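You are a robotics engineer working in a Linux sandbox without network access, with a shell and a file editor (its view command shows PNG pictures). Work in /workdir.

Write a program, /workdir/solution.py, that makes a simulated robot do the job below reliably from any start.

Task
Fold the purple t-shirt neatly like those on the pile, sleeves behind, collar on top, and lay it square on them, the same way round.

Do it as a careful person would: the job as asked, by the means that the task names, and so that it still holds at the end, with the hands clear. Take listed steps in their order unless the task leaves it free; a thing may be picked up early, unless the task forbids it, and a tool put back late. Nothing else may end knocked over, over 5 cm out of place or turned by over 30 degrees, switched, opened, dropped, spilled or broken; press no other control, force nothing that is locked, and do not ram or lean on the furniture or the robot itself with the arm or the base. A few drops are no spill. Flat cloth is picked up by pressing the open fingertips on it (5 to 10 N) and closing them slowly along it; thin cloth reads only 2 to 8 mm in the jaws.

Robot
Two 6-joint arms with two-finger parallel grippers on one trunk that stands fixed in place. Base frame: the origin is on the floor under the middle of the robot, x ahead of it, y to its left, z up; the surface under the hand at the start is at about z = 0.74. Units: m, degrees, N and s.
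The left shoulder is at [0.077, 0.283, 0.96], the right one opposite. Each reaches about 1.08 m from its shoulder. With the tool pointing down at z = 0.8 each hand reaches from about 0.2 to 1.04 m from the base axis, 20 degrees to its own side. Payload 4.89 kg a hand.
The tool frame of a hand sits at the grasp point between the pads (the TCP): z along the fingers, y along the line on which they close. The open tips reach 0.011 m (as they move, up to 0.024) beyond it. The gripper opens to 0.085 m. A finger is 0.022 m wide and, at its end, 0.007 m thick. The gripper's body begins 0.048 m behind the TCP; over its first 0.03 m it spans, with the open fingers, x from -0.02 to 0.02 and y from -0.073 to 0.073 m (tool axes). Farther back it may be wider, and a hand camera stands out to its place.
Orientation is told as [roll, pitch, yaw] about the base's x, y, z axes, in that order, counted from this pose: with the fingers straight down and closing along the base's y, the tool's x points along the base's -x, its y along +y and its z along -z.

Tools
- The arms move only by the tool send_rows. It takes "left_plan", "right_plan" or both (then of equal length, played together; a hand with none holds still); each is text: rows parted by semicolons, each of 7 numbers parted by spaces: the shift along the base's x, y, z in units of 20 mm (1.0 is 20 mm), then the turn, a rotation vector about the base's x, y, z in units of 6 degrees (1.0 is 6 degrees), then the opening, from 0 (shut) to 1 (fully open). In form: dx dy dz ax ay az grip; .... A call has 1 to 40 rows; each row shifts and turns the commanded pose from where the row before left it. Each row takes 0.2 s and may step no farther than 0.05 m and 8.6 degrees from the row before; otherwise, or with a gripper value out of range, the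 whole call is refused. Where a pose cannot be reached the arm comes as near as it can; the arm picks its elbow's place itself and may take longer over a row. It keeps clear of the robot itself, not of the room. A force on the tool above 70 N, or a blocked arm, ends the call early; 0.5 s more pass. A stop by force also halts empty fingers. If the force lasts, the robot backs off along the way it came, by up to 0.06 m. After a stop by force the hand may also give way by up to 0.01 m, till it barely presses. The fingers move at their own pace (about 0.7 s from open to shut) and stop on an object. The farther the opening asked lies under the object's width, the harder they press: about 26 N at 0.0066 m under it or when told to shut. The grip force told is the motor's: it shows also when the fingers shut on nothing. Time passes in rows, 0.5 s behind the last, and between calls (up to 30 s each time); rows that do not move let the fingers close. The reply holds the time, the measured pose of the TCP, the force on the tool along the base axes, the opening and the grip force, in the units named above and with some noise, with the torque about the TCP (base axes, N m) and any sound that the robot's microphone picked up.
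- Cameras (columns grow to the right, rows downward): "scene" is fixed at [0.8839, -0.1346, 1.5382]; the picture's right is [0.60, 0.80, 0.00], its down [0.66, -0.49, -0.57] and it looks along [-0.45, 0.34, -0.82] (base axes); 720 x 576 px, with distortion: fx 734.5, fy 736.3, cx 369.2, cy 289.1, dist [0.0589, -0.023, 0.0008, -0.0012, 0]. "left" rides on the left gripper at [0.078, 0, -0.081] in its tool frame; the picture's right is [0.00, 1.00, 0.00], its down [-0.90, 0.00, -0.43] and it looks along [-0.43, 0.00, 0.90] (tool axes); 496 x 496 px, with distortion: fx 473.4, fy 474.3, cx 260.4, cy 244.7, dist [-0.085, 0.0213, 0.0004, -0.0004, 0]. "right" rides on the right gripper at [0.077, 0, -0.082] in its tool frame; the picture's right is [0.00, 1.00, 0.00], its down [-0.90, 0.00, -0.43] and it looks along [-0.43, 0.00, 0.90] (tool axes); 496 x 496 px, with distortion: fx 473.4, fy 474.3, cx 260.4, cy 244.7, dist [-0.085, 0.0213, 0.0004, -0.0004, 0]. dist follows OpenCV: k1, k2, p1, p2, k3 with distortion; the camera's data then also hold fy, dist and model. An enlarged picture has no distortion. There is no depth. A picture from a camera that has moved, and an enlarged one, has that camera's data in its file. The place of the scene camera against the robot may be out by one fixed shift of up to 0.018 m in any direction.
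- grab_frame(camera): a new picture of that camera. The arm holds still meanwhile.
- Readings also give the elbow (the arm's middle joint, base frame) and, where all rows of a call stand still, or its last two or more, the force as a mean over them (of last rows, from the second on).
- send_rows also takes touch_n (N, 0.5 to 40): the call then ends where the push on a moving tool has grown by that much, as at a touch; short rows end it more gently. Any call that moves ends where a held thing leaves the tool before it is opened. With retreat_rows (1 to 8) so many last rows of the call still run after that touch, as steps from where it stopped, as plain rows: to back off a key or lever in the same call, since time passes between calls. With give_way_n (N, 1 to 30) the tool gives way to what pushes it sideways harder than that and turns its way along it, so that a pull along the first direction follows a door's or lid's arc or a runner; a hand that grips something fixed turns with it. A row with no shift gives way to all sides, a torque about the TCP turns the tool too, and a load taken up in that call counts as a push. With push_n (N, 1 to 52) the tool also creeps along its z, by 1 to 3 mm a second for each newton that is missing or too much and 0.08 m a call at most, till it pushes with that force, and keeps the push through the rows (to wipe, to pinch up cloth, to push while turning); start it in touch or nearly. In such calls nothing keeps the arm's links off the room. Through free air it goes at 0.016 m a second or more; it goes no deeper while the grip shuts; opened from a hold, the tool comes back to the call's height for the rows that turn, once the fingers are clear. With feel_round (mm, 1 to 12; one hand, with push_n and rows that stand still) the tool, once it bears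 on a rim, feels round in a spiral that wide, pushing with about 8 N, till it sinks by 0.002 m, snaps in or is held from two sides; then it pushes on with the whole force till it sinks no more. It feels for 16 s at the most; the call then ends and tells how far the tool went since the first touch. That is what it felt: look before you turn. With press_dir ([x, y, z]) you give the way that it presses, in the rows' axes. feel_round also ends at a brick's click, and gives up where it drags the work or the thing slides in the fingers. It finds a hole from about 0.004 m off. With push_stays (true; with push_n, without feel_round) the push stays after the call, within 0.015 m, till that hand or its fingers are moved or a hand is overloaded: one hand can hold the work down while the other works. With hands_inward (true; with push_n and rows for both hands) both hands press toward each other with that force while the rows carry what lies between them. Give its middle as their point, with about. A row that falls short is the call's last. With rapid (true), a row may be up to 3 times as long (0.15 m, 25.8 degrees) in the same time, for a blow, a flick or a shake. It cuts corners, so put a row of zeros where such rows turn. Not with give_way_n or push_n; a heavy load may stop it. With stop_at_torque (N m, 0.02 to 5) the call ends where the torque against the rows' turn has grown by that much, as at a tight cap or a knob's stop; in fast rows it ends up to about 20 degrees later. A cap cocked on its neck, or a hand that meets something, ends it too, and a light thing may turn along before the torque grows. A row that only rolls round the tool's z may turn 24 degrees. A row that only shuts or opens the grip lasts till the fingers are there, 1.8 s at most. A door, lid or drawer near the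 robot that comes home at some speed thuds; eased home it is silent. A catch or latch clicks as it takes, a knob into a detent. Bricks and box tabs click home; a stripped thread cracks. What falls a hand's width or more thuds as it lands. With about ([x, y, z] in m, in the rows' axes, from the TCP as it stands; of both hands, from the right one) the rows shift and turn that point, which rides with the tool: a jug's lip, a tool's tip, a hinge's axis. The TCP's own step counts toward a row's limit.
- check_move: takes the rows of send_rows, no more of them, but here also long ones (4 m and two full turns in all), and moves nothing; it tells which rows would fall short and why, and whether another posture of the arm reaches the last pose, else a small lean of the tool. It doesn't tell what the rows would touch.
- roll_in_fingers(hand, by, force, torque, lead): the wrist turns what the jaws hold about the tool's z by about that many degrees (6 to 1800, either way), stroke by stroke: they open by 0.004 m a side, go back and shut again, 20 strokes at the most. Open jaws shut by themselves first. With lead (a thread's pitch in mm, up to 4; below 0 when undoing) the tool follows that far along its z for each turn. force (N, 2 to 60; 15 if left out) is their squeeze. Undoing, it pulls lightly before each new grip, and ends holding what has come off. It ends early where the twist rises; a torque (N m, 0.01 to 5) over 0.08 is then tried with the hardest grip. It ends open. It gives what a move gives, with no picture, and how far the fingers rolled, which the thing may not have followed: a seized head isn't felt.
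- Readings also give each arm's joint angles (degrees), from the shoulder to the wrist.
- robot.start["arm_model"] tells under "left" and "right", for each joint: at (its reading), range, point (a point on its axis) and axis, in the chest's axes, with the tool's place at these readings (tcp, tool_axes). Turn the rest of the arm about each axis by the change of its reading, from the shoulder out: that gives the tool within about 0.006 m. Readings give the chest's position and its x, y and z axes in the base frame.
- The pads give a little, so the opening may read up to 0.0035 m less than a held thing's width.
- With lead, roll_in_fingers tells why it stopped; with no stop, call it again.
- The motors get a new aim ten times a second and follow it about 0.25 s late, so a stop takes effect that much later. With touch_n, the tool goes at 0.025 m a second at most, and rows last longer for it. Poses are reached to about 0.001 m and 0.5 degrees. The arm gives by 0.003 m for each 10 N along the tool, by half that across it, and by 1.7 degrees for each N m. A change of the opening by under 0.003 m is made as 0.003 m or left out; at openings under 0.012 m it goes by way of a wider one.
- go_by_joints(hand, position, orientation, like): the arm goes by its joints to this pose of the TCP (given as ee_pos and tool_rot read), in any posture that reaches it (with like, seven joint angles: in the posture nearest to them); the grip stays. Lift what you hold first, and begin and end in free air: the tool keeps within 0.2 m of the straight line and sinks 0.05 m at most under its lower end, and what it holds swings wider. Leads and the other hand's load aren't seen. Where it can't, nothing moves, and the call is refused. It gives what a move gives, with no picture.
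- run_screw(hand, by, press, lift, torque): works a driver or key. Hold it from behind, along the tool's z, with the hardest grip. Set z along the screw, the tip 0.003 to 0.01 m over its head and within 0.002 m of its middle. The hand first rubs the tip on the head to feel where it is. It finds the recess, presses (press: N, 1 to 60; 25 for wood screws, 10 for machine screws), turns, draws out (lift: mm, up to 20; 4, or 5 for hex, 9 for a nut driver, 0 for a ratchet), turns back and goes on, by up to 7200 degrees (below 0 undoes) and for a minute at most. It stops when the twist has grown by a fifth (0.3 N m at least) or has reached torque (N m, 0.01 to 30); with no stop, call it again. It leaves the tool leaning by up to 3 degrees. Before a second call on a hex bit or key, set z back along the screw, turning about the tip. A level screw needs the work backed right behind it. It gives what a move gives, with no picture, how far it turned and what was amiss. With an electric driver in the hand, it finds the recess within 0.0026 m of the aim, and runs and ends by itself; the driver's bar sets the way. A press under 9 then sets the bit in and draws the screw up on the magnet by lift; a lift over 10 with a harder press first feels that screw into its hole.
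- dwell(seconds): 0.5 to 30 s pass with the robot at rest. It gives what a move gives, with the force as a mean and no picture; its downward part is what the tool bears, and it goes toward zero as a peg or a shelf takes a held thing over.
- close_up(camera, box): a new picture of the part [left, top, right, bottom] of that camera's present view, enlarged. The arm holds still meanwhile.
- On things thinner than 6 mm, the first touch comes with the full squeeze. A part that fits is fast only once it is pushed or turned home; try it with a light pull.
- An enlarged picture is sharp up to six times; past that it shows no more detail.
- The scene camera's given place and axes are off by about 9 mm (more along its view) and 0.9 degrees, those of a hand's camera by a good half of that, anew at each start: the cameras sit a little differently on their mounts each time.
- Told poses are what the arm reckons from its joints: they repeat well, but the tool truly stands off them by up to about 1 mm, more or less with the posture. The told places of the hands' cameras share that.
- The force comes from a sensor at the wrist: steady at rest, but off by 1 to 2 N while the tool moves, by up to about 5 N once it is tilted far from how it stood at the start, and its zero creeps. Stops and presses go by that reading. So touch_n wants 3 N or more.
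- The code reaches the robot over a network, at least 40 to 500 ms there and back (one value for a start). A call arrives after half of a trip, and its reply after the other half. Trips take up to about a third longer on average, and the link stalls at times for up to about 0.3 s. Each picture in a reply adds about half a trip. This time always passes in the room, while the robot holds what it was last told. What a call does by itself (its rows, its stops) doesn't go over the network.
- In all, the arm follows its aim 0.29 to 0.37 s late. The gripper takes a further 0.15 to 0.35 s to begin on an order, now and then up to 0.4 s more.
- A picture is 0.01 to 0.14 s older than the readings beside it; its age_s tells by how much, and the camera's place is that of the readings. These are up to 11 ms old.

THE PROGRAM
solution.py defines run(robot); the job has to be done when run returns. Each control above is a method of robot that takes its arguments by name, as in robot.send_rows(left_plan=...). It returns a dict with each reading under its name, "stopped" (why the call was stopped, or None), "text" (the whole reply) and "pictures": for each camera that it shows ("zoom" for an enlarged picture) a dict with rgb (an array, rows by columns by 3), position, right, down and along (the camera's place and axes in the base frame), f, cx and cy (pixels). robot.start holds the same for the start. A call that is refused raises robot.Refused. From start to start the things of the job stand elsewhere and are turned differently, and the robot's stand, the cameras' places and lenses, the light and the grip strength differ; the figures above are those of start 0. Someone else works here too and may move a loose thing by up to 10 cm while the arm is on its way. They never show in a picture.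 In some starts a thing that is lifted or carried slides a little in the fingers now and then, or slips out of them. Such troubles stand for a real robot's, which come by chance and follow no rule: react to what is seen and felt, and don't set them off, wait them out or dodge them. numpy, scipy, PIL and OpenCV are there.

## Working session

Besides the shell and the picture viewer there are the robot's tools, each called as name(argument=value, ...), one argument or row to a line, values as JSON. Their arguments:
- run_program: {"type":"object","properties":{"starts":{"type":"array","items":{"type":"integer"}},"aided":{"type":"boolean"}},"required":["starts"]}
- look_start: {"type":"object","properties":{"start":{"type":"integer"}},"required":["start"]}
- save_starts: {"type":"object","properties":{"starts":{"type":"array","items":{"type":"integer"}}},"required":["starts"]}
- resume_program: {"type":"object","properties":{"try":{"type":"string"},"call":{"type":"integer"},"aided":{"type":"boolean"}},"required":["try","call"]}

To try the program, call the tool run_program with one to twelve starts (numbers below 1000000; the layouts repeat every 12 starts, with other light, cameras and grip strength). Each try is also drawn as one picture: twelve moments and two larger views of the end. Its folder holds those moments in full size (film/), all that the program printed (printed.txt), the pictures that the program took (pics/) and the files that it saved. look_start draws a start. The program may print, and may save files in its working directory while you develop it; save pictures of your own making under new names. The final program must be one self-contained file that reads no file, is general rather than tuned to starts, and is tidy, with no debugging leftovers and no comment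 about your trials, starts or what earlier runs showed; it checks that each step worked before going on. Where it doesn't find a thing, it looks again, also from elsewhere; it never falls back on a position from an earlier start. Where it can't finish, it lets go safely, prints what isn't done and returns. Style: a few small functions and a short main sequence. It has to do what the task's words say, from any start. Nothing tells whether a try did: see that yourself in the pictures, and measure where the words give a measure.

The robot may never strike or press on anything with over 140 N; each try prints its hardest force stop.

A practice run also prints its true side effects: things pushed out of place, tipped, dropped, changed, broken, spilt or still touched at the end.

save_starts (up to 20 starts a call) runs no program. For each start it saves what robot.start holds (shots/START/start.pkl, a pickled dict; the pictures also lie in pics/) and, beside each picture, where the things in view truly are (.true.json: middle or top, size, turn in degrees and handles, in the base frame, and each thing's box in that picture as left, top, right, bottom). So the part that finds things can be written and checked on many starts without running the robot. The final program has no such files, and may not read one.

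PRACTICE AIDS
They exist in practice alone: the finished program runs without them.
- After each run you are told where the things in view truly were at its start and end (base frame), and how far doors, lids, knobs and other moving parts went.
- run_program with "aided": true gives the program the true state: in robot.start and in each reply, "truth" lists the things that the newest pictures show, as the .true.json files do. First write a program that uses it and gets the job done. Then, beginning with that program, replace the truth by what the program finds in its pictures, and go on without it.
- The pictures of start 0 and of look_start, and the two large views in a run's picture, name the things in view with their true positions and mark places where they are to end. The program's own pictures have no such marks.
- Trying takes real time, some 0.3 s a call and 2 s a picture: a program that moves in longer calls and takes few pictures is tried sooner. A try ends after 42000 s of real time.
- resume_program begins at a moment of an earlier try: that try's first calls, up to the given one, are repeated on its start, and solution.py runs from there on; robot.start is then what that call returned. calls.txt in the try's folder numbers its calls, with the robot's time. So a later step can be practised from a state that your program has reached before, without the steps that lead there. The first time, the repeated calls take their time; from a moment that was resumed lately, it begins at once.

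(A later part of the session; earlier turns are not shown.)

```bash
cd /workdir/dev; cat p2_vision.py
```

```text
# ------------------------------------------------------------------ cameras

CELL = 0.001                        # maps of the table: rows run along x, columns along y
ORIGIN = np.array([0.1, -1.15])
MAP_SHAPE = (1150, 1950)

View = namedtuple("View", "rgb seen purple")


def places(cells):
    return ORIGIN + CELL * np.asarray(cells, float)


def cells(points):
    return np.clip(np.round((np.asarray(points) - ORIGIN) / CELL).astype(int), 0, np.array(MAP_SHAPE) - 1)


def grown(mask, margin):
    return cv2.distanceTransform(np.uint8(~mask), cv2.DIST_L2, 3) <= margin / CELL


def filled(polygon):
    return cv2.fillPoly(np.zeros(MAP_SHAPE, np.uint8), [np.int32(cells(polygon)[:, ::-1])], 1) > 0


def axes(picture):
    return np.array([picture["right"], picture["down"], picture["along"]])


def lens(picture):
    matrix = [[picture["f"], 0, picture["cx"]], [0, picture["fy"], picture["cy"]], [0, 0, 1]]
    return np.array(matrix), np.asarray(picture["dist"], float)


def corrected(picture, error):
    """The picture with its camera shifted and turned in its own axes."""
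    right, down, along = Rotation.from_rotvec(error[3:]).as_matrix() @ axes(picture)
    return dict(picture, position=picture["position"] + error[:3] @ axes(picture), right=right, down=down, along=along)


def finger_mask(picture, hand_pose, width):
    """The pixels that the fingers leave free."""
    free = np.zeros(picture["rgb"].shape[:2], np.uint8)
    free[2:-2, 2:-2] = 255
    tip = TIPS + 0.003 - 0.013 * (width / STROKE) ** 2
    for side in (-1, 1):
        box = [(x, side * (width / 2 + y), -z) for x in (-0.014, 0.014)
               for y, z in ((-0.003, tip), (0.014, tip), (-0.003, -0.03), (0.05, -0.02))]
        rays = (turn_of(hand_pose).apply(box) + tcp_of(hand_pose) - picture["position"]) @ axes(picture).T
        pixels = (rays / rays[:, 2:]) @ lens(picture)[0][:2].T
        cv2.fillConvexPoly(free, cv2.convexHull(np.int32(pixels)), 0)
    return free


def top_view(picture, height):
    """The picture as a map of the level plane at this height."""
    to_ray = axes(picture) @ np.column_stack([(0, CELL, 0), (CELL, 0, 0), np.append(ORIGIN, height) - picture["position"]])
    u, v = cv2.initUndistortRectifyMap(*lens(picture), None, np.linalg.inv(to_ray), MAP_SHAPE[::-1], cv2.CV_32FC1)
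    red, green, blue = cv2.split(np.log(cv2.GaussianBlur(np.float32(picture["rgb"]), (0, 0), 0.8) + 6))
    magenta = red + blue - 2 * green
    magenta -= np.percentile(magenta[(picture["free"] > 0) & (green >= np.percentile(green[picture["free"] > 0], 70))], 30)
    purple = np.float32((magenta > 0.2) & (blue > red - 0.25))
    seen = cv2.remap(picture["free"], u, v, cv2.INTER_LINEAR) == 255
    return View(cv2.remap(picture["rgb"], u, v, cv2.INTER_CUBIC), seen, seen & (cv2.remap(purple, u, v, cv2.INTER_LINEAR) > 0.5))


def mosaic(pictures, height):
    """One map from several pictures; the earlier ones count where they overlap."""
    rgb, seen, purple = top_view(pictures[0], height)
    for picture in pictures[1:]:
        view = top_view(picture, height)
        new, shared = view.seen & ~seen, view.seen & seen
        gain = (rgb[shared].sum() + 1) / (view.rgb[shared].sum() + 1)
        rgb[new], seen[new], purple[new] = np.minimum(view.rgb[new] * gain, 255), True, view.purple[new]
    return View(rgb, seen, purple)


def features(picture):
    grey = cv2.GaussianBlur(cv2.cvtColor(picture["rgb"], cv2.COLOR_RGB2GRAY), (0, 0), 0.7)
    sift = cv2.SIFT_create(1500, contrastThreshold=0.02, enable_precise_upscale=True)
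    keys, descriptors = sift.detectAndCompute(cv2.createCLAHE(3, (4, 4)).apply(grey), picture["free"])
    rays = cv2.undistortPoints(np.array([[key.pt] for key in keys]), *lens(picture))[:, 0]
    return np.column_stack([rays, np.ones(len(rays))]), descriptors


def crossing(a, b, rays_a, rays_b):
    """By how much matched rays of two pictures miss each other, where, and how far off."""
    da, db, base = rays_a @ axes(a), rays_b @ axes(b), b["position"] - a["position"]
    normal = np.cross(da, db)
    size = np.linalg.norm(normal, axis=1)
    along_a, along_b = (np.sum(np.cross(base, d) * normal, axis=1) / size ** 2 for d in (db, da))
    return normal @ base / size, a["position"] + da * along_a[:, None], np.hypot(along_a, along_b)


def mounting_error(pictures):
    """The correction of a hand camera that makes its pictures agree, and how many matches bear it out."""
    found, pairs = [features(picture) for picture in pictures], []
    for i, j in itertools.combinations(range(len(pictures)), 2):
        matches = [(a.queryIdx, a.trainIdx) for a, b in cv2.BFMatcher().knnMatch(found[i][1], found[j][1], 2)
                   if a.distance < 0.8 * b.distance]
        if matches:
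            rays_a, rays_b = (found[k][0][index] for k, index in zip((i, j), np.transpose(matches)))
            miss, point, distance = crossing(pictures[i], pictures[j], rays_a, rays_b)
            good = (abs(miss) < 0.025) & (abs(point[:, 2] - TABLE - 0.03) < 0.09)
            pairs.append((i, j, rays_a[good], rays_b[good], pictures[i]["f"] / distance[good]))
    spread = np.repeat([0.004, 0.008], 3)

    def misses(x):
        moved = [corrected(picture, x * spread) for picture in pictures]
        return np.concatenate([crossing(moved[i], moved[j], a, b)[0] * scale for i, j, a, b, scale in pairs] + [x / 2])

    fit = least_squares(misses, least_squares(misses, np.zeros(6), loss="soft_l1").x, loss="cauchy", f_scale=0.5)
    return fit.x * spread, np.sum(abs(fit.fun) < 1)


# ------------------------------------------------------------------ shapes on the table

class Frame(namedtuple("Frame", "origin axis")):
    """Coordinates on the table: along a shirt toward its collar, and to the left of that."""

    def world(self, local):
        return self.origin + np.asarray(local) @ [self.axis, left_of(self.axis)]

    def local(self, world):
        return (np.asarray(world) - self.origin) @ np.transpose([self.axis, left_of(self.axis)])


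class Pile(namedtuple("Pile", "frame length width")):
    def outline(self):
        return self.frame.world(np.array([(-1, -1), (-1, 1), (1, 1), (1, -1)]) * (self.length / 2, self.width / 2))


def blobs(mask, least):
    """The connected parts of a mask with at least this area, the largest first."""
    _, labels, stats, _ = cv2.connectedComponentsWithStats(np.uint8(mask))
    areas = stats[:, cv2.CC_STAT_AREA] * CELL ** 2
    return [labels == i for i in np.argsort(-areas) if i and areas[i] >= least]


def solid(mask):
    """The mask without specks and holes."""
    mask = cv2.morphologyEx(np.uint8(mask), cv2.MORPH_OPEN, np.ones((3, 3), np.uint8))
    outlines = cv2.findContours(mask, cv2.RETR_EXTERNAL, cv2.CHAIN_APPROX_NONE)[0]
    return cv2.drawContours(np.zeros_like(mask), [c for c in outlines if len(c) > 150], -1, 1, -1) > 0


def points_of(mask):
    return places(np.argwhere(mask))


def outline(mask):
    """The rim of a blob, counterclockwise, a point every 2 mm."""
    rim = max(cv2.findContours(np.uint8(mask), cv2.RETR_EXTERNAL, cv2.CHAIN_APPROX_NONE)[0], key=len)
    rim = gaussian_filter1d(places(rim[:, 0, ::-1]), 2, axis=0, mode="wrap")
    rim = rim if cv2.contourArea(np.float32(rim), oriented=True) > 0 else rim[::-1]
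    run = np.append(0, np.cumsum(np.linalg.norm(np.diff(rim, axis=0), axis=1)))
    return np.column_stack([np.interp(np.arange(0, run[-1], 0.002), run, c) for c in rim.T])


def flowers(view, region):
    """The orange centres of the prints within a region."""
    red, green, blue = cv2.split(np.float32(view.rgb) + 6)
    orange = region & (red > 2 * blue) & (green > 1.4 * blue)
    return [points_of(blob).mean(axis=0) for blob in blobs(orange, 0.00008)]


def print_on(view, cloth):
    """The white print on a piece of cloth."""
    _, green, blue = cv2.split(cv2.GaussianBlur(np.float32(view.rgb), (0, 0), 1.5) + 6)
    return (green / blue > 1.13 * np.median((green / blue)[cloth & view.purple])) & ~grown(~cloth, 0.006)


def box_around(points, axis, swing):
    """The tightest box around points whose length lies within `swing` degrees of `axis`."""
    best = None
    for angle in bearing(axis) + np.arange(-swing, swing + 0.1, 0.5):
        low, high = np.percentile(Frame(np.zeros(2), heading(angle)).local(points), [0.5, 99.5], axis=0)
        if best is None or np.prod(high - low) < best[0]:
            best = np.prod(high - low), Frame(Frame(np.zeros(2), heading(angle)).world((low + high) / 2), heading(angle)), high - low
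    return best[1], *best[2]


def read_folded(view, flower):
    """The folded shirt around a flower, as a Pile, and how well it fills its box."""
    cloth = solid(view.purple)
    light = points_of(print_on(view, cloth & grown(filled([flower]), 0.12))) - flower
    script = light[abs(np.linalg.norm(light, axis=1) - 0.072) < 0.022]
    if len(script) < 50:
        return None, 0
    frame = Frame(flower, -unit(script.mean(axis=0)))
    points = points_of(cloth)[::7]
    for margin in (0.02, 0.008):
        local = frame.local(points)
        near = (abs(local[:, 0] - 0.03) < 0.115 + margin) & (abs(local[:, 1]) < 0.095 + margin)
        box, length, width = box_around(points[near], frame.axis, 12)
        frame = Frame(flower, box.axis)
    return Pile(box, length, width), near.sum() * 7 * CELL ** 2 / (length * width)


def table_edge(view, start, direction):
    """How far the table goes from a point, along the base's x or y: to the first sharp straight edge."""
    level = np.log(cv2.GaussianBlur(np.float32(view.rgb).mean(axis=2), (0, 0), 1.5) + 6)
    level[~view.seen | grown(view.purple, 0.02)] = np.nan
    run = np.arange(0, 0.9, 0.002)
    grid = np.stack(np.meshgrid(run, np.arange(-0.2, 0.2, 0.004), indexing="ij"), axis=-1)
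    rows, columns = np.moveaxis(cells(Frame(start, np.asarray(direction, float)).world(grid)), -1, 0)
    steps = level[rows[:-5], columns[:-5]] - level[rows[5:], columns[5:]]
    for distance, step, seen in zip(run, steps, view.seen[rows, columns]):
        step = step[~np.isnan(step)]
        if seen.mean() < 0.1 or len(step) > 20 and np.median(step) > 0.3:
            break
    return distance + 0.005


# ------------------------------------------------------------------ reading the loose shirt

LENGTH, HALF_WIDTH = 0.43, 0.155
HALF_SHAPE = [(0, HALF_WIDTH), (0.255, HALF_WIDTH), (0.25, 0.19), (0.335, 0.23), (0.39, 0.118), (LENGTH, 0.05), (0.415, 0.02)]
SHAPE = np.array(HALF_SHAPE + [(a, -b) for a, b in reversed(HALF_SHAPE)])
SAMPLES = points_of(filled(SHAPE + (0.5, 0)))[::37] - (0.5, 0)

Corner = namedtuple("Corner", "index place inward angle")
Lie = namedtuple("Lie", "frame hem span fit")


def corners(rim):
    """The convex corners of a rim."""
    back, ahead = (np.roll(rim, shift, axis=0) - rim for shift in (14, -14))
    angle = (bearing(back.T) - bearing(ahead.T)) % 360
    sharpest = np.min([np.roll(angle, shift) for shift in range(-12, 13)], axis=0)
    return [Corner(i, rim[i], heading(bearing(ahead[i]) + angle[i] / 2), angle[i])
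            for i in np.flatnonzero((angle == sharpest) & (angle < 152))]


def stitching(view, rim):
    """For each point of a rim, how clearly a thin dark line runs beside it as on a hem."""
    grey = np.log(np.float32(view.rgb).mean(axis=2) + 6)
    along = np.roll(rim, -5, axis=0) - np.roll(rim, 5, axis=0)
    inward = left_of(along.T).T / np.linalg.norm(along, axis=1)[:, None]
    depths = np.arange(0.005, 0.0285, 0.001)
    rows, columns = np.moveaxis(np.float32((rim[:, None] + depths[:, None] * inward[:, None] - ORIGIN) / CELL), -1, 0)
    band = gaussian_filter1d(cv2.remap(grey, columns, rows, cv2.INTER_LINEAR), 4, axis=0, mode="wrap")
    dips = np.minimum(band[:, :-8], band[:, 8:]) - band[:, 4:-4]
    return np.clip(dips[:, 2:-3].max(axis=1) / 0.05, 0, 1)


def stitched_edge(view, rim):
    """The two corners between which a crumpled shirt shows a straight piece of hem, if it does."""
    stitches, found = stitching(view, rim), []
    for a, b in itertools.permutations(corners(rim), 2):
        count, span = (b.index - a.index) % len(rim), np.linalg.norm(a.place - b.place)
        if 0.18 < span < 0.34 and count * 0.002 < 1.1 * span:
            found.append((np.roll(stitches, -a.index)[:count].mean(), [a, b]))
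    score, pair = max(found, key=lambda item: item[0], default=(0, None))
    return pair if score > 0.68 else None


def best_fit(shirt, centre, axis):
    """The frame along this axis in which the flat shape agrees best with the shirt, and their overlap."""
    shifts = itertools.product(np.linspace(-0.03, 0.03, 5), np.linspace(-0.015, 0.015, 3))
    frames = [Frame(Frame(centre, axis).world(shift - SAMPLES.mean(axis=0)), axis) for shift in shifts]
    shared = [shirt[tuple(cells(frame.world(SAMPLES)).T)].sum() for frame in frames]
    return frames[np.argmax(shared)], max(shared) / (np.count_nonzero(shirt) / 37 + len(SAMPLES) - max(shared))


def read_lie(view, shirt):
    """How the shirt lies, judged by its outline and the hem's stitching; None while it is too crumpled."""
    rim, centre = outline(shirt), points_of(shirt).mean(axis=0)
    stitches, found = stitching(view, rim), []
    frames, fits = zip(*(best_fit(shirt, centre, heading(angle)) for angle in range(0, 360, 5)))
    for frame, fit, peak in zip(frames, fits, maximum_filter1d(fits, 9, mode="wrap")):
        a, b = (np.argmax(frame.local(rim) @ (-1, 0.8 * side)) for side in (1, -1))
        span = np.linalg.norm(rim[a] - rim[b])
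        if fit == peak > 0.6 and 0.17 < span < 0.34:
            score = fit + 0.35 * np.roll(stitches, -a)[:(b - a) % len(rim)].mean()
            found.append((score, Lie(frame, rim[[a, b]], span, fit)))
    score, lie = max(found, key=lambda item: item[0], default=(0, None))
    return lie if score > 0.87 else None
```

```bash
cd /workdir/dev; cat t_grasp.py; python3 t_grasp.py 017,019 | head -70; grep -n -A6 "## stack" ../runs/019_start210/log.txt | cut -c1-260 | head -30
```

```text
exec(open('/workdir/dev/t_vis.py').read())
import re
ims=[]
for run in sys.argv[1].split(','):
  for d in sorted(glob.glob(f'/workdir/runs/{run}_start*'),key=lambda d:int(d.split('start')[-1])):
    L=open(d+'/log.txt').read().split('\n'); I=[i for i,l in enumerate(L) if l.startswith('## stack')]
    fs=sorted(glob.glob(d+'/v???_hem_left.png'))
    if not I or not fs: continue
    i=I[0]; G=re.findall(r'pose=\(\[(.*?)\]\), sweep=\(\[(.*?)\]\)',L[i]); G=[[np.array([float(x) for x in s.split(',')]) for s in g] for g in G]
    S=[l for l in L[i+1:i+8] if ' send' in l][:4]
    W=re.findall(r'w=([\d.]+)',S[-1]); Z=re.findall(r': \[[-\d.]+, [-\d.]+, ([\d.]+)\]',S[2]); Fz=re.findall(r'F=\[[-\d.]+, [-\d.]+, ([-\d.]+)\]',S[0]+S[2])
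    v=top_view(load(fs[0][:-4]),0.746); pl=[g[0][:2] for g in G]
    F=Frame(np.mean(pl,0),unit(G[0][1][:2]))
    g=np.stack(np.meshgrid(np.arange(0.07,-0.07,-0.0005),np.arange(0.115,-0.115,-0.0005),indexing='ij'),-1)
    c=np.float32((F.world(g)-ORIGIN)/CELL); im=cv2.remap(v.rgb,c[...,1],c[...,0],cv2.INTER_CUBIC)
    im=np.uint8(np.clip(np.float32(im)*(125/np.median(im[20:100,160:300].mean(2))),0,255))
    px=lambda p:(int((0.115-F.local(p)[1])*2000),int((0.07-F.local(p)[0])*2000))
    for p,s in G:
        half=np.linalg.norm(s[:2])+0.004; a=unit(s[:2])
        for sg in(-1,1): cv2.line(im,px(p[:2]+sg*half*a+0.011*left_of(a)),px(p[:2]+sg*half*a-0.011*left_of(a)),(255,0,0),1)
    sl=np.linalg.norm(G[1][0][4:6])
    cv2.putText(im,'%s s%d w %s %s'%(d.split('start')[-1],round(sl),*['%.1f'%(float(w)*1000) for w in W]),(4,18),0,0.6,(255,255,0),2); ims.append(im)
    print(d.split('start')[-1],round(sl),'w',W,'tipz',[round(float(z)-0.024*np.cos(np.radians(sl)),4) for z in Z],'F',Fz,'bite',[round(2*(np.linalg.norm(g[1][:2])+0.004)-0.006,3) for g in G])
sheet(ims,4,1)
192 22 w ['0.0032', '0.0061'] tipz [np.float64(0.7457), np.float64(0.7457)] F ['1.1', '-1.0', '3.0', '6.3'] bite [np.float64(0.042), np.float64(0.042)]
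193 27 w ['0.0047', '0.0065'] tipz [np.float64(0.7456), np.float64(0.7456)] F ['-1.0', '0.4', '5.1', '6.1'] bite [np.float64(0.042), np.float64(0.042)]
194 32 w ['0.0067', '0.0067'] tipz [np.float64(0.7486), np.float64(0.7476)] F ['0.6', '0.1', '7.3', '7.8'] bite [np.float64(0.042), np.float64(0.042)]
198 22 w ['0.0064', '0.0059'] tipz [np.float64(0.7477), np.float64(0.7447)] F ['1.2', '0.0', '6.3', '6.4'] bite [np.float64(0.042), np.float64(0.042)]
200 32 w ['0.0078', '0.0056'] tipz [np.float64(0.7476), np.float64(0.7516)] F ['0.8', '2.7', '6.7', '6.0'] bite [np.float64(0.043), np.float64(0.043)]
201 22 w ['0.0069', '0.0076'] tipz [np.float64(0.7467), np.float64(0.7477)] F ['-0.7', '-0.1', '7.3', '8.1'] bite [np.float64(0.042), np.float64(0.042)]
202 27 w ['0.0059', '0.0068'] tipz [np.float64(0.7486), np.float64(0.7526)] F ['-0.1', '1.5', '6.1', '5.9'] bite [np.float64(0.042), np.float64(0.042)]
203 32 w ['0.0057', '0.0067'] tipz [np.float64(0.7486), np.float64(0.7496)] F ['0.0', '-0.4', '6.9', '4.3'] bite [np.float64(0.042), np.float64(0.042)]
204 32 w ['0.0073', '0.0041'] tipz [np.float64(0.7486), np.float64(0.7466)] F ['-0.2', '0.1', '8.1', '6.0'] bite [np.float64(0.048), np.float64(0.054)]
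205 40 w ['0.0048', '0.006'] tipz [np.float64(0.7476), np.float64(0.7546)] F ['-0.3', '2.8', '7.1', '3.5'] bite [np.float64(0.054), np.float64(0.052)]
206 32 w ['0.0064', '0.008'] tipz [np.float64(0.7476), np.float64(0.7466)] F ['2.1', '-0.6', '8.0', '4.3'] bite [np.float64(0.054), np.float64(0.054)]
207 40 w ['0.0026', '0.0076'] tipz [np.float64(0.7526), np.float64(0.7466)] F ['0.9', '-2.5', '2.0', '5.5'] bite [np.float64(0.046), np.float64(0.054)]
208 32 w ['0.0074', '0.0066'] tipz [np.float64(0.7466), np.float64(0.7456)] F ['0.5', '-0.2', '6.7', '4.6'] bite [np.float64(0.046), np.float64(0.052)]
209 40 w ['0.0064', '0.0045'] tipz [np.float64(0.7476), np.float64(0.7586)] F ['-1.0', '1.7', '9.7', '2.3'] bite [np.float64(0.05), np.float64(0.054)]
210 32 w ['0.0032', '0.0076'] tipz [np.float64(0.7506), np.float64(0.7486)] F ['1.1', '0.4', '2.7', '6.0'] bite [np.float64(0.054), np.float64(0.052)]
211 40 w ['0.006', '0.0048'] tipz [np.float64(0.7486), np.float64(0.7526)] F ['-0.8', '1.0', '7.3', '2.5'] bite [np.float64(0.056), np.float64(0.053)]
212 32 w ['0.0068', '0.0072'] tipz [np.float64(0.7476), np.float64(0.7486)] F ['-1.2', '0.3', '4.3', '6.9'] bite [np.float64(0.05), np.float64(0.055)]
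213 40 w ['0.0036', '0.0053'] tipz [np.float64(0.7486), np.float64(0.7466)] F ['-0.1', '0.2', '3.1', '5.4'] bite [np.float64(0.054), np.float64(0.054)]
214 32 w ['0.0067', '0.0067'] tipz [np.float64(0.7466), np.float64(0.7506)] F ['0.5', '1.2', '6.2', '5.2'] bite [np.float64(0.054), np.float64(0.05)]
215 40 w ['0.0048', '0.0037'] tipz [np.float64(0.7466), np.float64(0.7536)] F ['-1.6', '2.0', '6.0', '2.4'] bite [np.float64(0.054), np.float64(0.052)]
96:## stack (32, 0) {'left': Grasp(pose=([ 0.437, 0.172, 0.759, -88.827 , 31.993, 0.654, 0.850]), sweep=([ 0.026, 0.000, -0.019])), 'right': Grasp(pose=([4.417e-01, 2.901e-02, 7.585e-01, 9.117e+01, 3.199e+01, 6.545e-01, 8.218e-01]), sweep=([ 0.025, 0.000 , -0.
97-[90 send14 t=191.1 real=2157] l: [0.426, 0.173, 0.838] [32, 0, -89] F=[-0.4, -0.8, 1.1] w=0.074 r: [0.429, 0.03, 0.838] [-32, 0, 91] F=[1.7, 0.8, 0.4] w=0.0708 
98-[91 send2 t=192.4 real=2166] l: [0.425, 0.172, 0.787] [32, 0, -89] F=[-0.2, 0.0, 1.6] w=0.074 r: [0.43, 0.029, 0.786] [-32, 0, 91] F=[1.3, 0.8, 0.7] w=0.0708 
99-[92 send14 t=196.3 real=2283] l: [0.45, 0.172, 0.771] [32, 0, -88] F=[-1.1, -0.8, 2.7] w=0.0036 r: [0.456, 0.03, 0.769] [-32, 0, 92] F=[-0.2, 0.6, 6.0] w=0.0079 
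100-[93 send4 t=198.0 real=2354] l: [0.514, 0.174, 0.838] [0, 0, -89] F=[0.0, 0.2, -0.2] w=0.0032 r: [0.517, 0.03, 0.836] [0, 0, 91] F=[0.3, 0.4, -0.4] w=0.0076 
101-## lift
102-[94 v094_lift_left] {'own_corners': [[0.491, 0.145, 0.839], [0.511, 0.081, 0.807], [0.561, 0.049, 0.762], [0.533, 0.07, 0.791]], 'neck': [0.475, 0.076, 0.784], 'lies_open': 0.21, 'top_z': 0.845}
--
111:## stack (32, 0) {'left': Grasp(pose=([ 0.437, 0.164, 0.759, -88.827 , 31.993, 0.654, 0.860 ]), sweep=([ 0.026, 0.000, -0.019])), 'right': Grasp(pose=([4.412e-01, 2.229e-02, 7.593e-01, 9.117e+01, 3.199e+01, 6.545e-01, 8.601e-01]), sweep=([ 0.026, 0.000, -0
112-[101 send13 t=211.7 real=2517] l: [0.426, 0.165, 0.839] [32, 0, -89] F=[-0.7, -0.5, 1.3] w=0.0727 r: [0.429, 0.022, 0.84] [-32, 0, 91] F=[1.9, 0.2, 1.1] w=0.074 
113-[102 send2 t=213.0 real=2519] l: [0.425, 0.165, 0.787] [32, 0, -89] F=[0.1, -1.1, 1.1] w=0.0727 r: [0.428, 0.022, 0.786] [-32, 0, 91] F=[1.9, 0.8, 0.6] w=0.074 
114-[103 send14 t=216.8 real=2612] l: [0.45, 0.166, 0.772] [32, 0, -88] F=[-1.0, -1.2, 5.5] w=0.0048 r: [0.458, 0.023, 0.766] [-33, 0, 92] F=[0.5, 1.3, 9.6] w=0.0072 
115-[104 send4 t=218.5 real=2678] l: [0.511, 0.166, 0.834] [0, 0, -89] F=[0.3, 0.3, 0.1] w=0.0043 r: [0.514, 0.023, 0.832] [0, 0, 91] F=[0.4, -0.2, -0.7] w=0.0067 
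116-## lift
117-[105 v105_lift_left] {'own_corners': [[0.498, 0.146, 0.833], [0.501, 0.077, 0.798], [0.553, 0.044, 0.763], [0.529, 0.069, 0.793]], 'neck': [0.467, 0.072, 0.779], 'lies_open': 0.21, 'top_z': 0.843}
--
126:## stack (32, 0) {'left': Grasp(pose=([ 0.407, 0.155, 0.759, -80.827 , 31.590, 5.100, 0.860 ]), sweep=([ 0.026, 0.004 , -0.019])), 'right': Grasp(pose=([4.303e-01, 1.392e-02, 7.593e-01, 9.917e+01, 3.159e+01, 5.100e+00, 8.601e-01]), sweep=([ 0.026, 0.004 , 
127-[112 send13 t=232.3 real=2827] l: [0.396, 0.153, 0.839] [32, 0, -80] F=[-0.9, -0.8, 1.0] w=0.0744 r: [0.418, 0.011, 0.84] [-32, 0, 99] F=[1.7, 0.7, 0.4] w=0.0744 
128-[113 send2 t=233.6 real=2829] l: [0.394, 0.153, 0.787] [32, 0, -81] F=[-0.5, -1.2, 0.8] w=0.0744 r: [0.418, 0.012, 0.786] [-32, 0, 99] F=[2.1, 0.5, 0.4] w=0.0744 
129-[114 send14 t=237.3 real=2913] l: [0.418, 0.157, 0.774] [32, 0, -80] F=[-1.8, -0.9, 2.8] w=0.0067 r: [0.446, 0.017, 0.766] [-32, 0, 100] F=[0.1, 1.4, 6.0] w=0.0084 
130-[115 send4 t=239.0 real=2976] l: [0.48, 0.166, 0.833] [0, 0, -81] F=[0.6, 0.3, 0.7] w=0.0065 r: [0.502, 0.026, 0.832] [0, 0, 99] F=[0.9, 0.1, -0.7] w=0.0079 
131-## lift
132-[116 v116_lift_left] {'own_corners': [[0.48, 0.144, 0.815], [0.484, 0.081, 0.8], [0.535, 0.049, 0.765], [0.512, 0.076, 0.795]], 'neck': [0.454, 0.066, 0.782], 'lies_open': 0.21, 'top_z': 0.84}
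```

View /tmp/a.png

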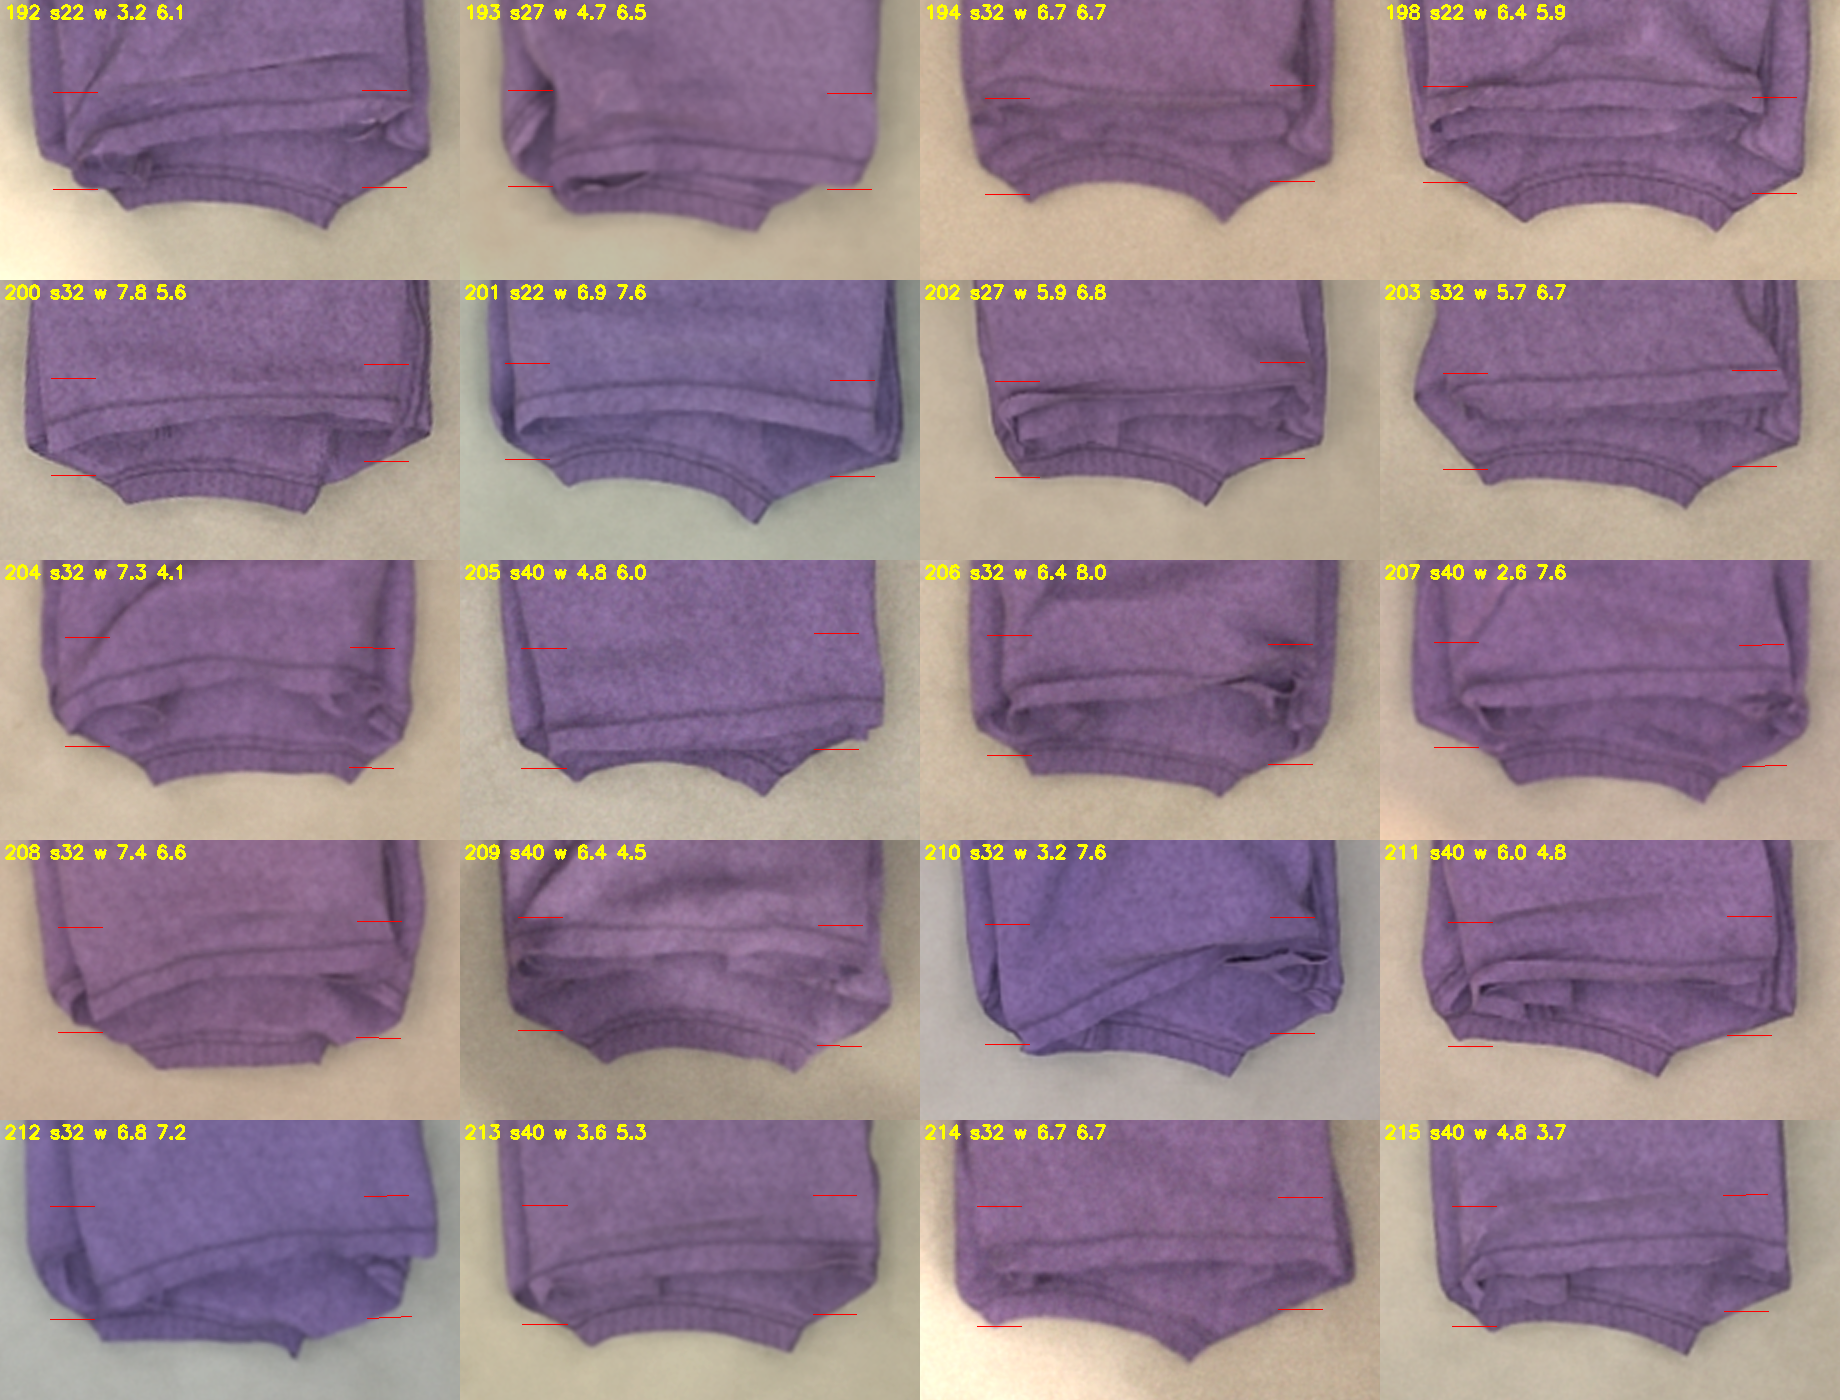

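```bash
cd /workdir/dev; cat show.py; ls ../runs/019_start210 | head -50 | tr '\n' ' '; grep -h "## hem\|## measure" ../runs/019_start2{04,05,07,08,10,12}/log.txt | cut -c1-220
```

```text
"""show.py RUN stages(comma) starts(comma or all) size scale [cols]: top views (robot's view, far = up) of the first survey picture(s) per stage"""
exec(open('/workdir/dev/t_vis.py').read())
import re
run,stages,starts,size,scale=sys.argv[1],sys.argv[2].split(','),sys.argv[3],int(sys.argv[4]),float(sys.argv[5])
dirs=sorted(glob.glob(f'/workdir/runs/{run}_start*'),key=lambda d:int(d.split('start')[-1]))
if starts!='all': dirs=[d for d in dirs if d.split('start')[-1] in starts.split(',')]
ims=[]
for d in dirs:
    for st in stages:
        if st=='flat': st=sorted(re.sub(r'.*v\d+_(.*)_\w+\.png',r'\1',f) for f in glob.glob(d+'/v*_spread?_*.png'))[-1]
        fs=sorted(glob.glob(d+f'/v???_{st}_left.png')+glob.glob(d+f'/v???_{st}_right.png'))
        if not fs:
            if len(stages)>1: ims.append(np.zeros((size,size,3),np.uint8))
            continue
        P=[load(f[:-4]) for f in fs]; v=mosaic(P[:1] if st.startswith('done') else P[:2],0.795 if st.startswith('done') else 0.748)
        T=[t for t in (P[0].get('truth') or []) if t['name']=='purple t-shirt'] if not isinstance(P[0].get('truth'),np.ndarray) else []
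        B=blobs(solid(v.purple),0.008)
        c=P[0]['position'][:2]+P[0]['along'][:2]*(P[0]['position'][2]-0.74)/-P[0]['along'][2]
        sh=min(B,key=lambda b:np.linalg.norm(points_of(b).mean(0)-c))
        im=np.uint8(np.clip(np.float32(v.rgb)*(125/np.median(v.rgb[sh].mean(1))),0,255))
        im=crop(im,sh,size)[::-1,::-1].copy()
        cv2.putText(im,d.split('start')[-1]+' '+st,(4,int(16/scale)),0,0.5/scale,(255,0,0),max(1,int(1.5/scale)))
        ims.append(im)
sheet(ims,int(sys.argv[6]) if len(sys.argv)>6 else len(stages),scale)
calls.txt film film.png log.txt pics printed.txt solution.py v002_init_left.json v002_init_left.png v004_init_right.json v004_init_right.png v006_init_left.json v006_init_left.png v008_init_left.json v008_init_left.png v010_init_left.json v010_init_left.png v012_init_left.json v012_init_left.png v014_init_left.json v014_init_left.png v016_init_left.json v016_init_left.png v018_init_right.json v018_init_right.png v020_init_right.json v020_init_right.png v022_init_right.json v022_init_right.png v024_init_right.json v024_init_right.png v026_init_right.json v026_init_right.png v028_init_right.json v028_init_right.png v030_init_right.json v030_init_right.png v032_init_right.json v032_init_right.png v034_init_left.json v034_init_left.png v036_init_right.json v036_init_right.png v038_table_left.json v038_table_left.png v049_spread0_left.json v049_spread0_left.png v051_spread0_left.json v051_spread0_left.png v062_spread1_left.json ## measure [ 0.424 0.178 0.978 -176.859] [0.201 0.01 ]
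## hem 0.215 0.000 -0.000 {'left': ([0.473, 0.144]), 'right': ([0.479, 0.008])} Frame(origin=([0.626, 0.084 ]), axis=([-0.998, -0.054]))
## measure [ 0.221 0.18 0.986 -176.359] [0.098 0.009]
## measure [ 0.208 0.183 0.99 -163.359] [ 0.094 -0.003]
## measure [ 0.428 0.176 0.988 -171.842] [0.208 0.017]
## hem 0.222 -0.003 -0.002 {'left': ([0.554, 0.200]), 'right': ([0.578, 0.066])} Frame(origin=([0.728, 0.154]), axis=([-0.989, -0.141]))
## measure [ 0.212 0.184 0.98 -178.342] [0.095 0.002]
## measure [ 0.212 0.185 0.977 -175.842] [0.096 0.002]
## measure [ 0.209 0.187 0.984 -170.342] [ 0.094 -0.005]
## measure [ 0.207 0.188 0.981 -160.842] [ 0.094 -0.003]
## measure [ 0.42 0.186 0.964 -176.948] [0.203 0.008]
## hem 0.216 0.006 -0.000 {'left': ([0.532 , 0.164]), 'right': ([0.543, 0.029])} Frame(origin=([0.684, 0.104]), axis=([-0.998, -0.053]))
## measure [ 0.223 0.192 0.974 171.552] [0.102 0.009]
## measure [ 0.219 0.19 0.98 165.552] [0.097 0.003]
## measure [ 0.209 0.188 0.994 157.052] [0.092 0.004]
## measure [ 0.428 0.185 0.946 -172.498] [0.202 0.005]
## hem 0.217 0.006 0.000 {'left': ([0.454 , 0.153]), 'right': ([0.485, 0.020])} Frame(origin=([0.623, 0.108]), axis=([-0.991, -0.130]))
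## measure [ 0.225 0.188 0.965 -173.498] [0.098 0.004]
## measure [ 0.437 0.176 0.983 -168.328] [0.212 0.005]
## hem 0.226 0.003 0.000 {'left': ([0.443, 0.162]), 'right': ([0.493, 0.033])} Frame(origin=([0.634, 0.132]), axis=([-0.979, -0.202]))
## measure [ 0.217 0.181 0.978 -178.828] [0.098 0.003]
## measure [ 0.209 0.181 0.99 -178.828] [0.095 0.002]
## measure [ 0.206 0.181 0.992 -170.828] [0.093 0.003]
## measure [ 0.201 0.181 0.992 -175.328] [0.088 0.001]
## measure [ 0.428 0.185 0.956 -171.209] [0.205 0.007]
## hem 0.217 0.007 0.001 {'left': ([0.421, 0.056]), 'right': ([ 0.463, -0.074])} Frame(origin=([0.591, 0.015]), axis=([-0.988, -0.152]))
## measure [ 0.221 0.196 0.976 -171.209] [0.1 0.001]
```

```bash
cd /workdir/dev; python3 show.py 019 flat,side1,side-1,hem 204,205,208,210,212,214 520 0.62 8 && echo ok
```

```text
ok
```

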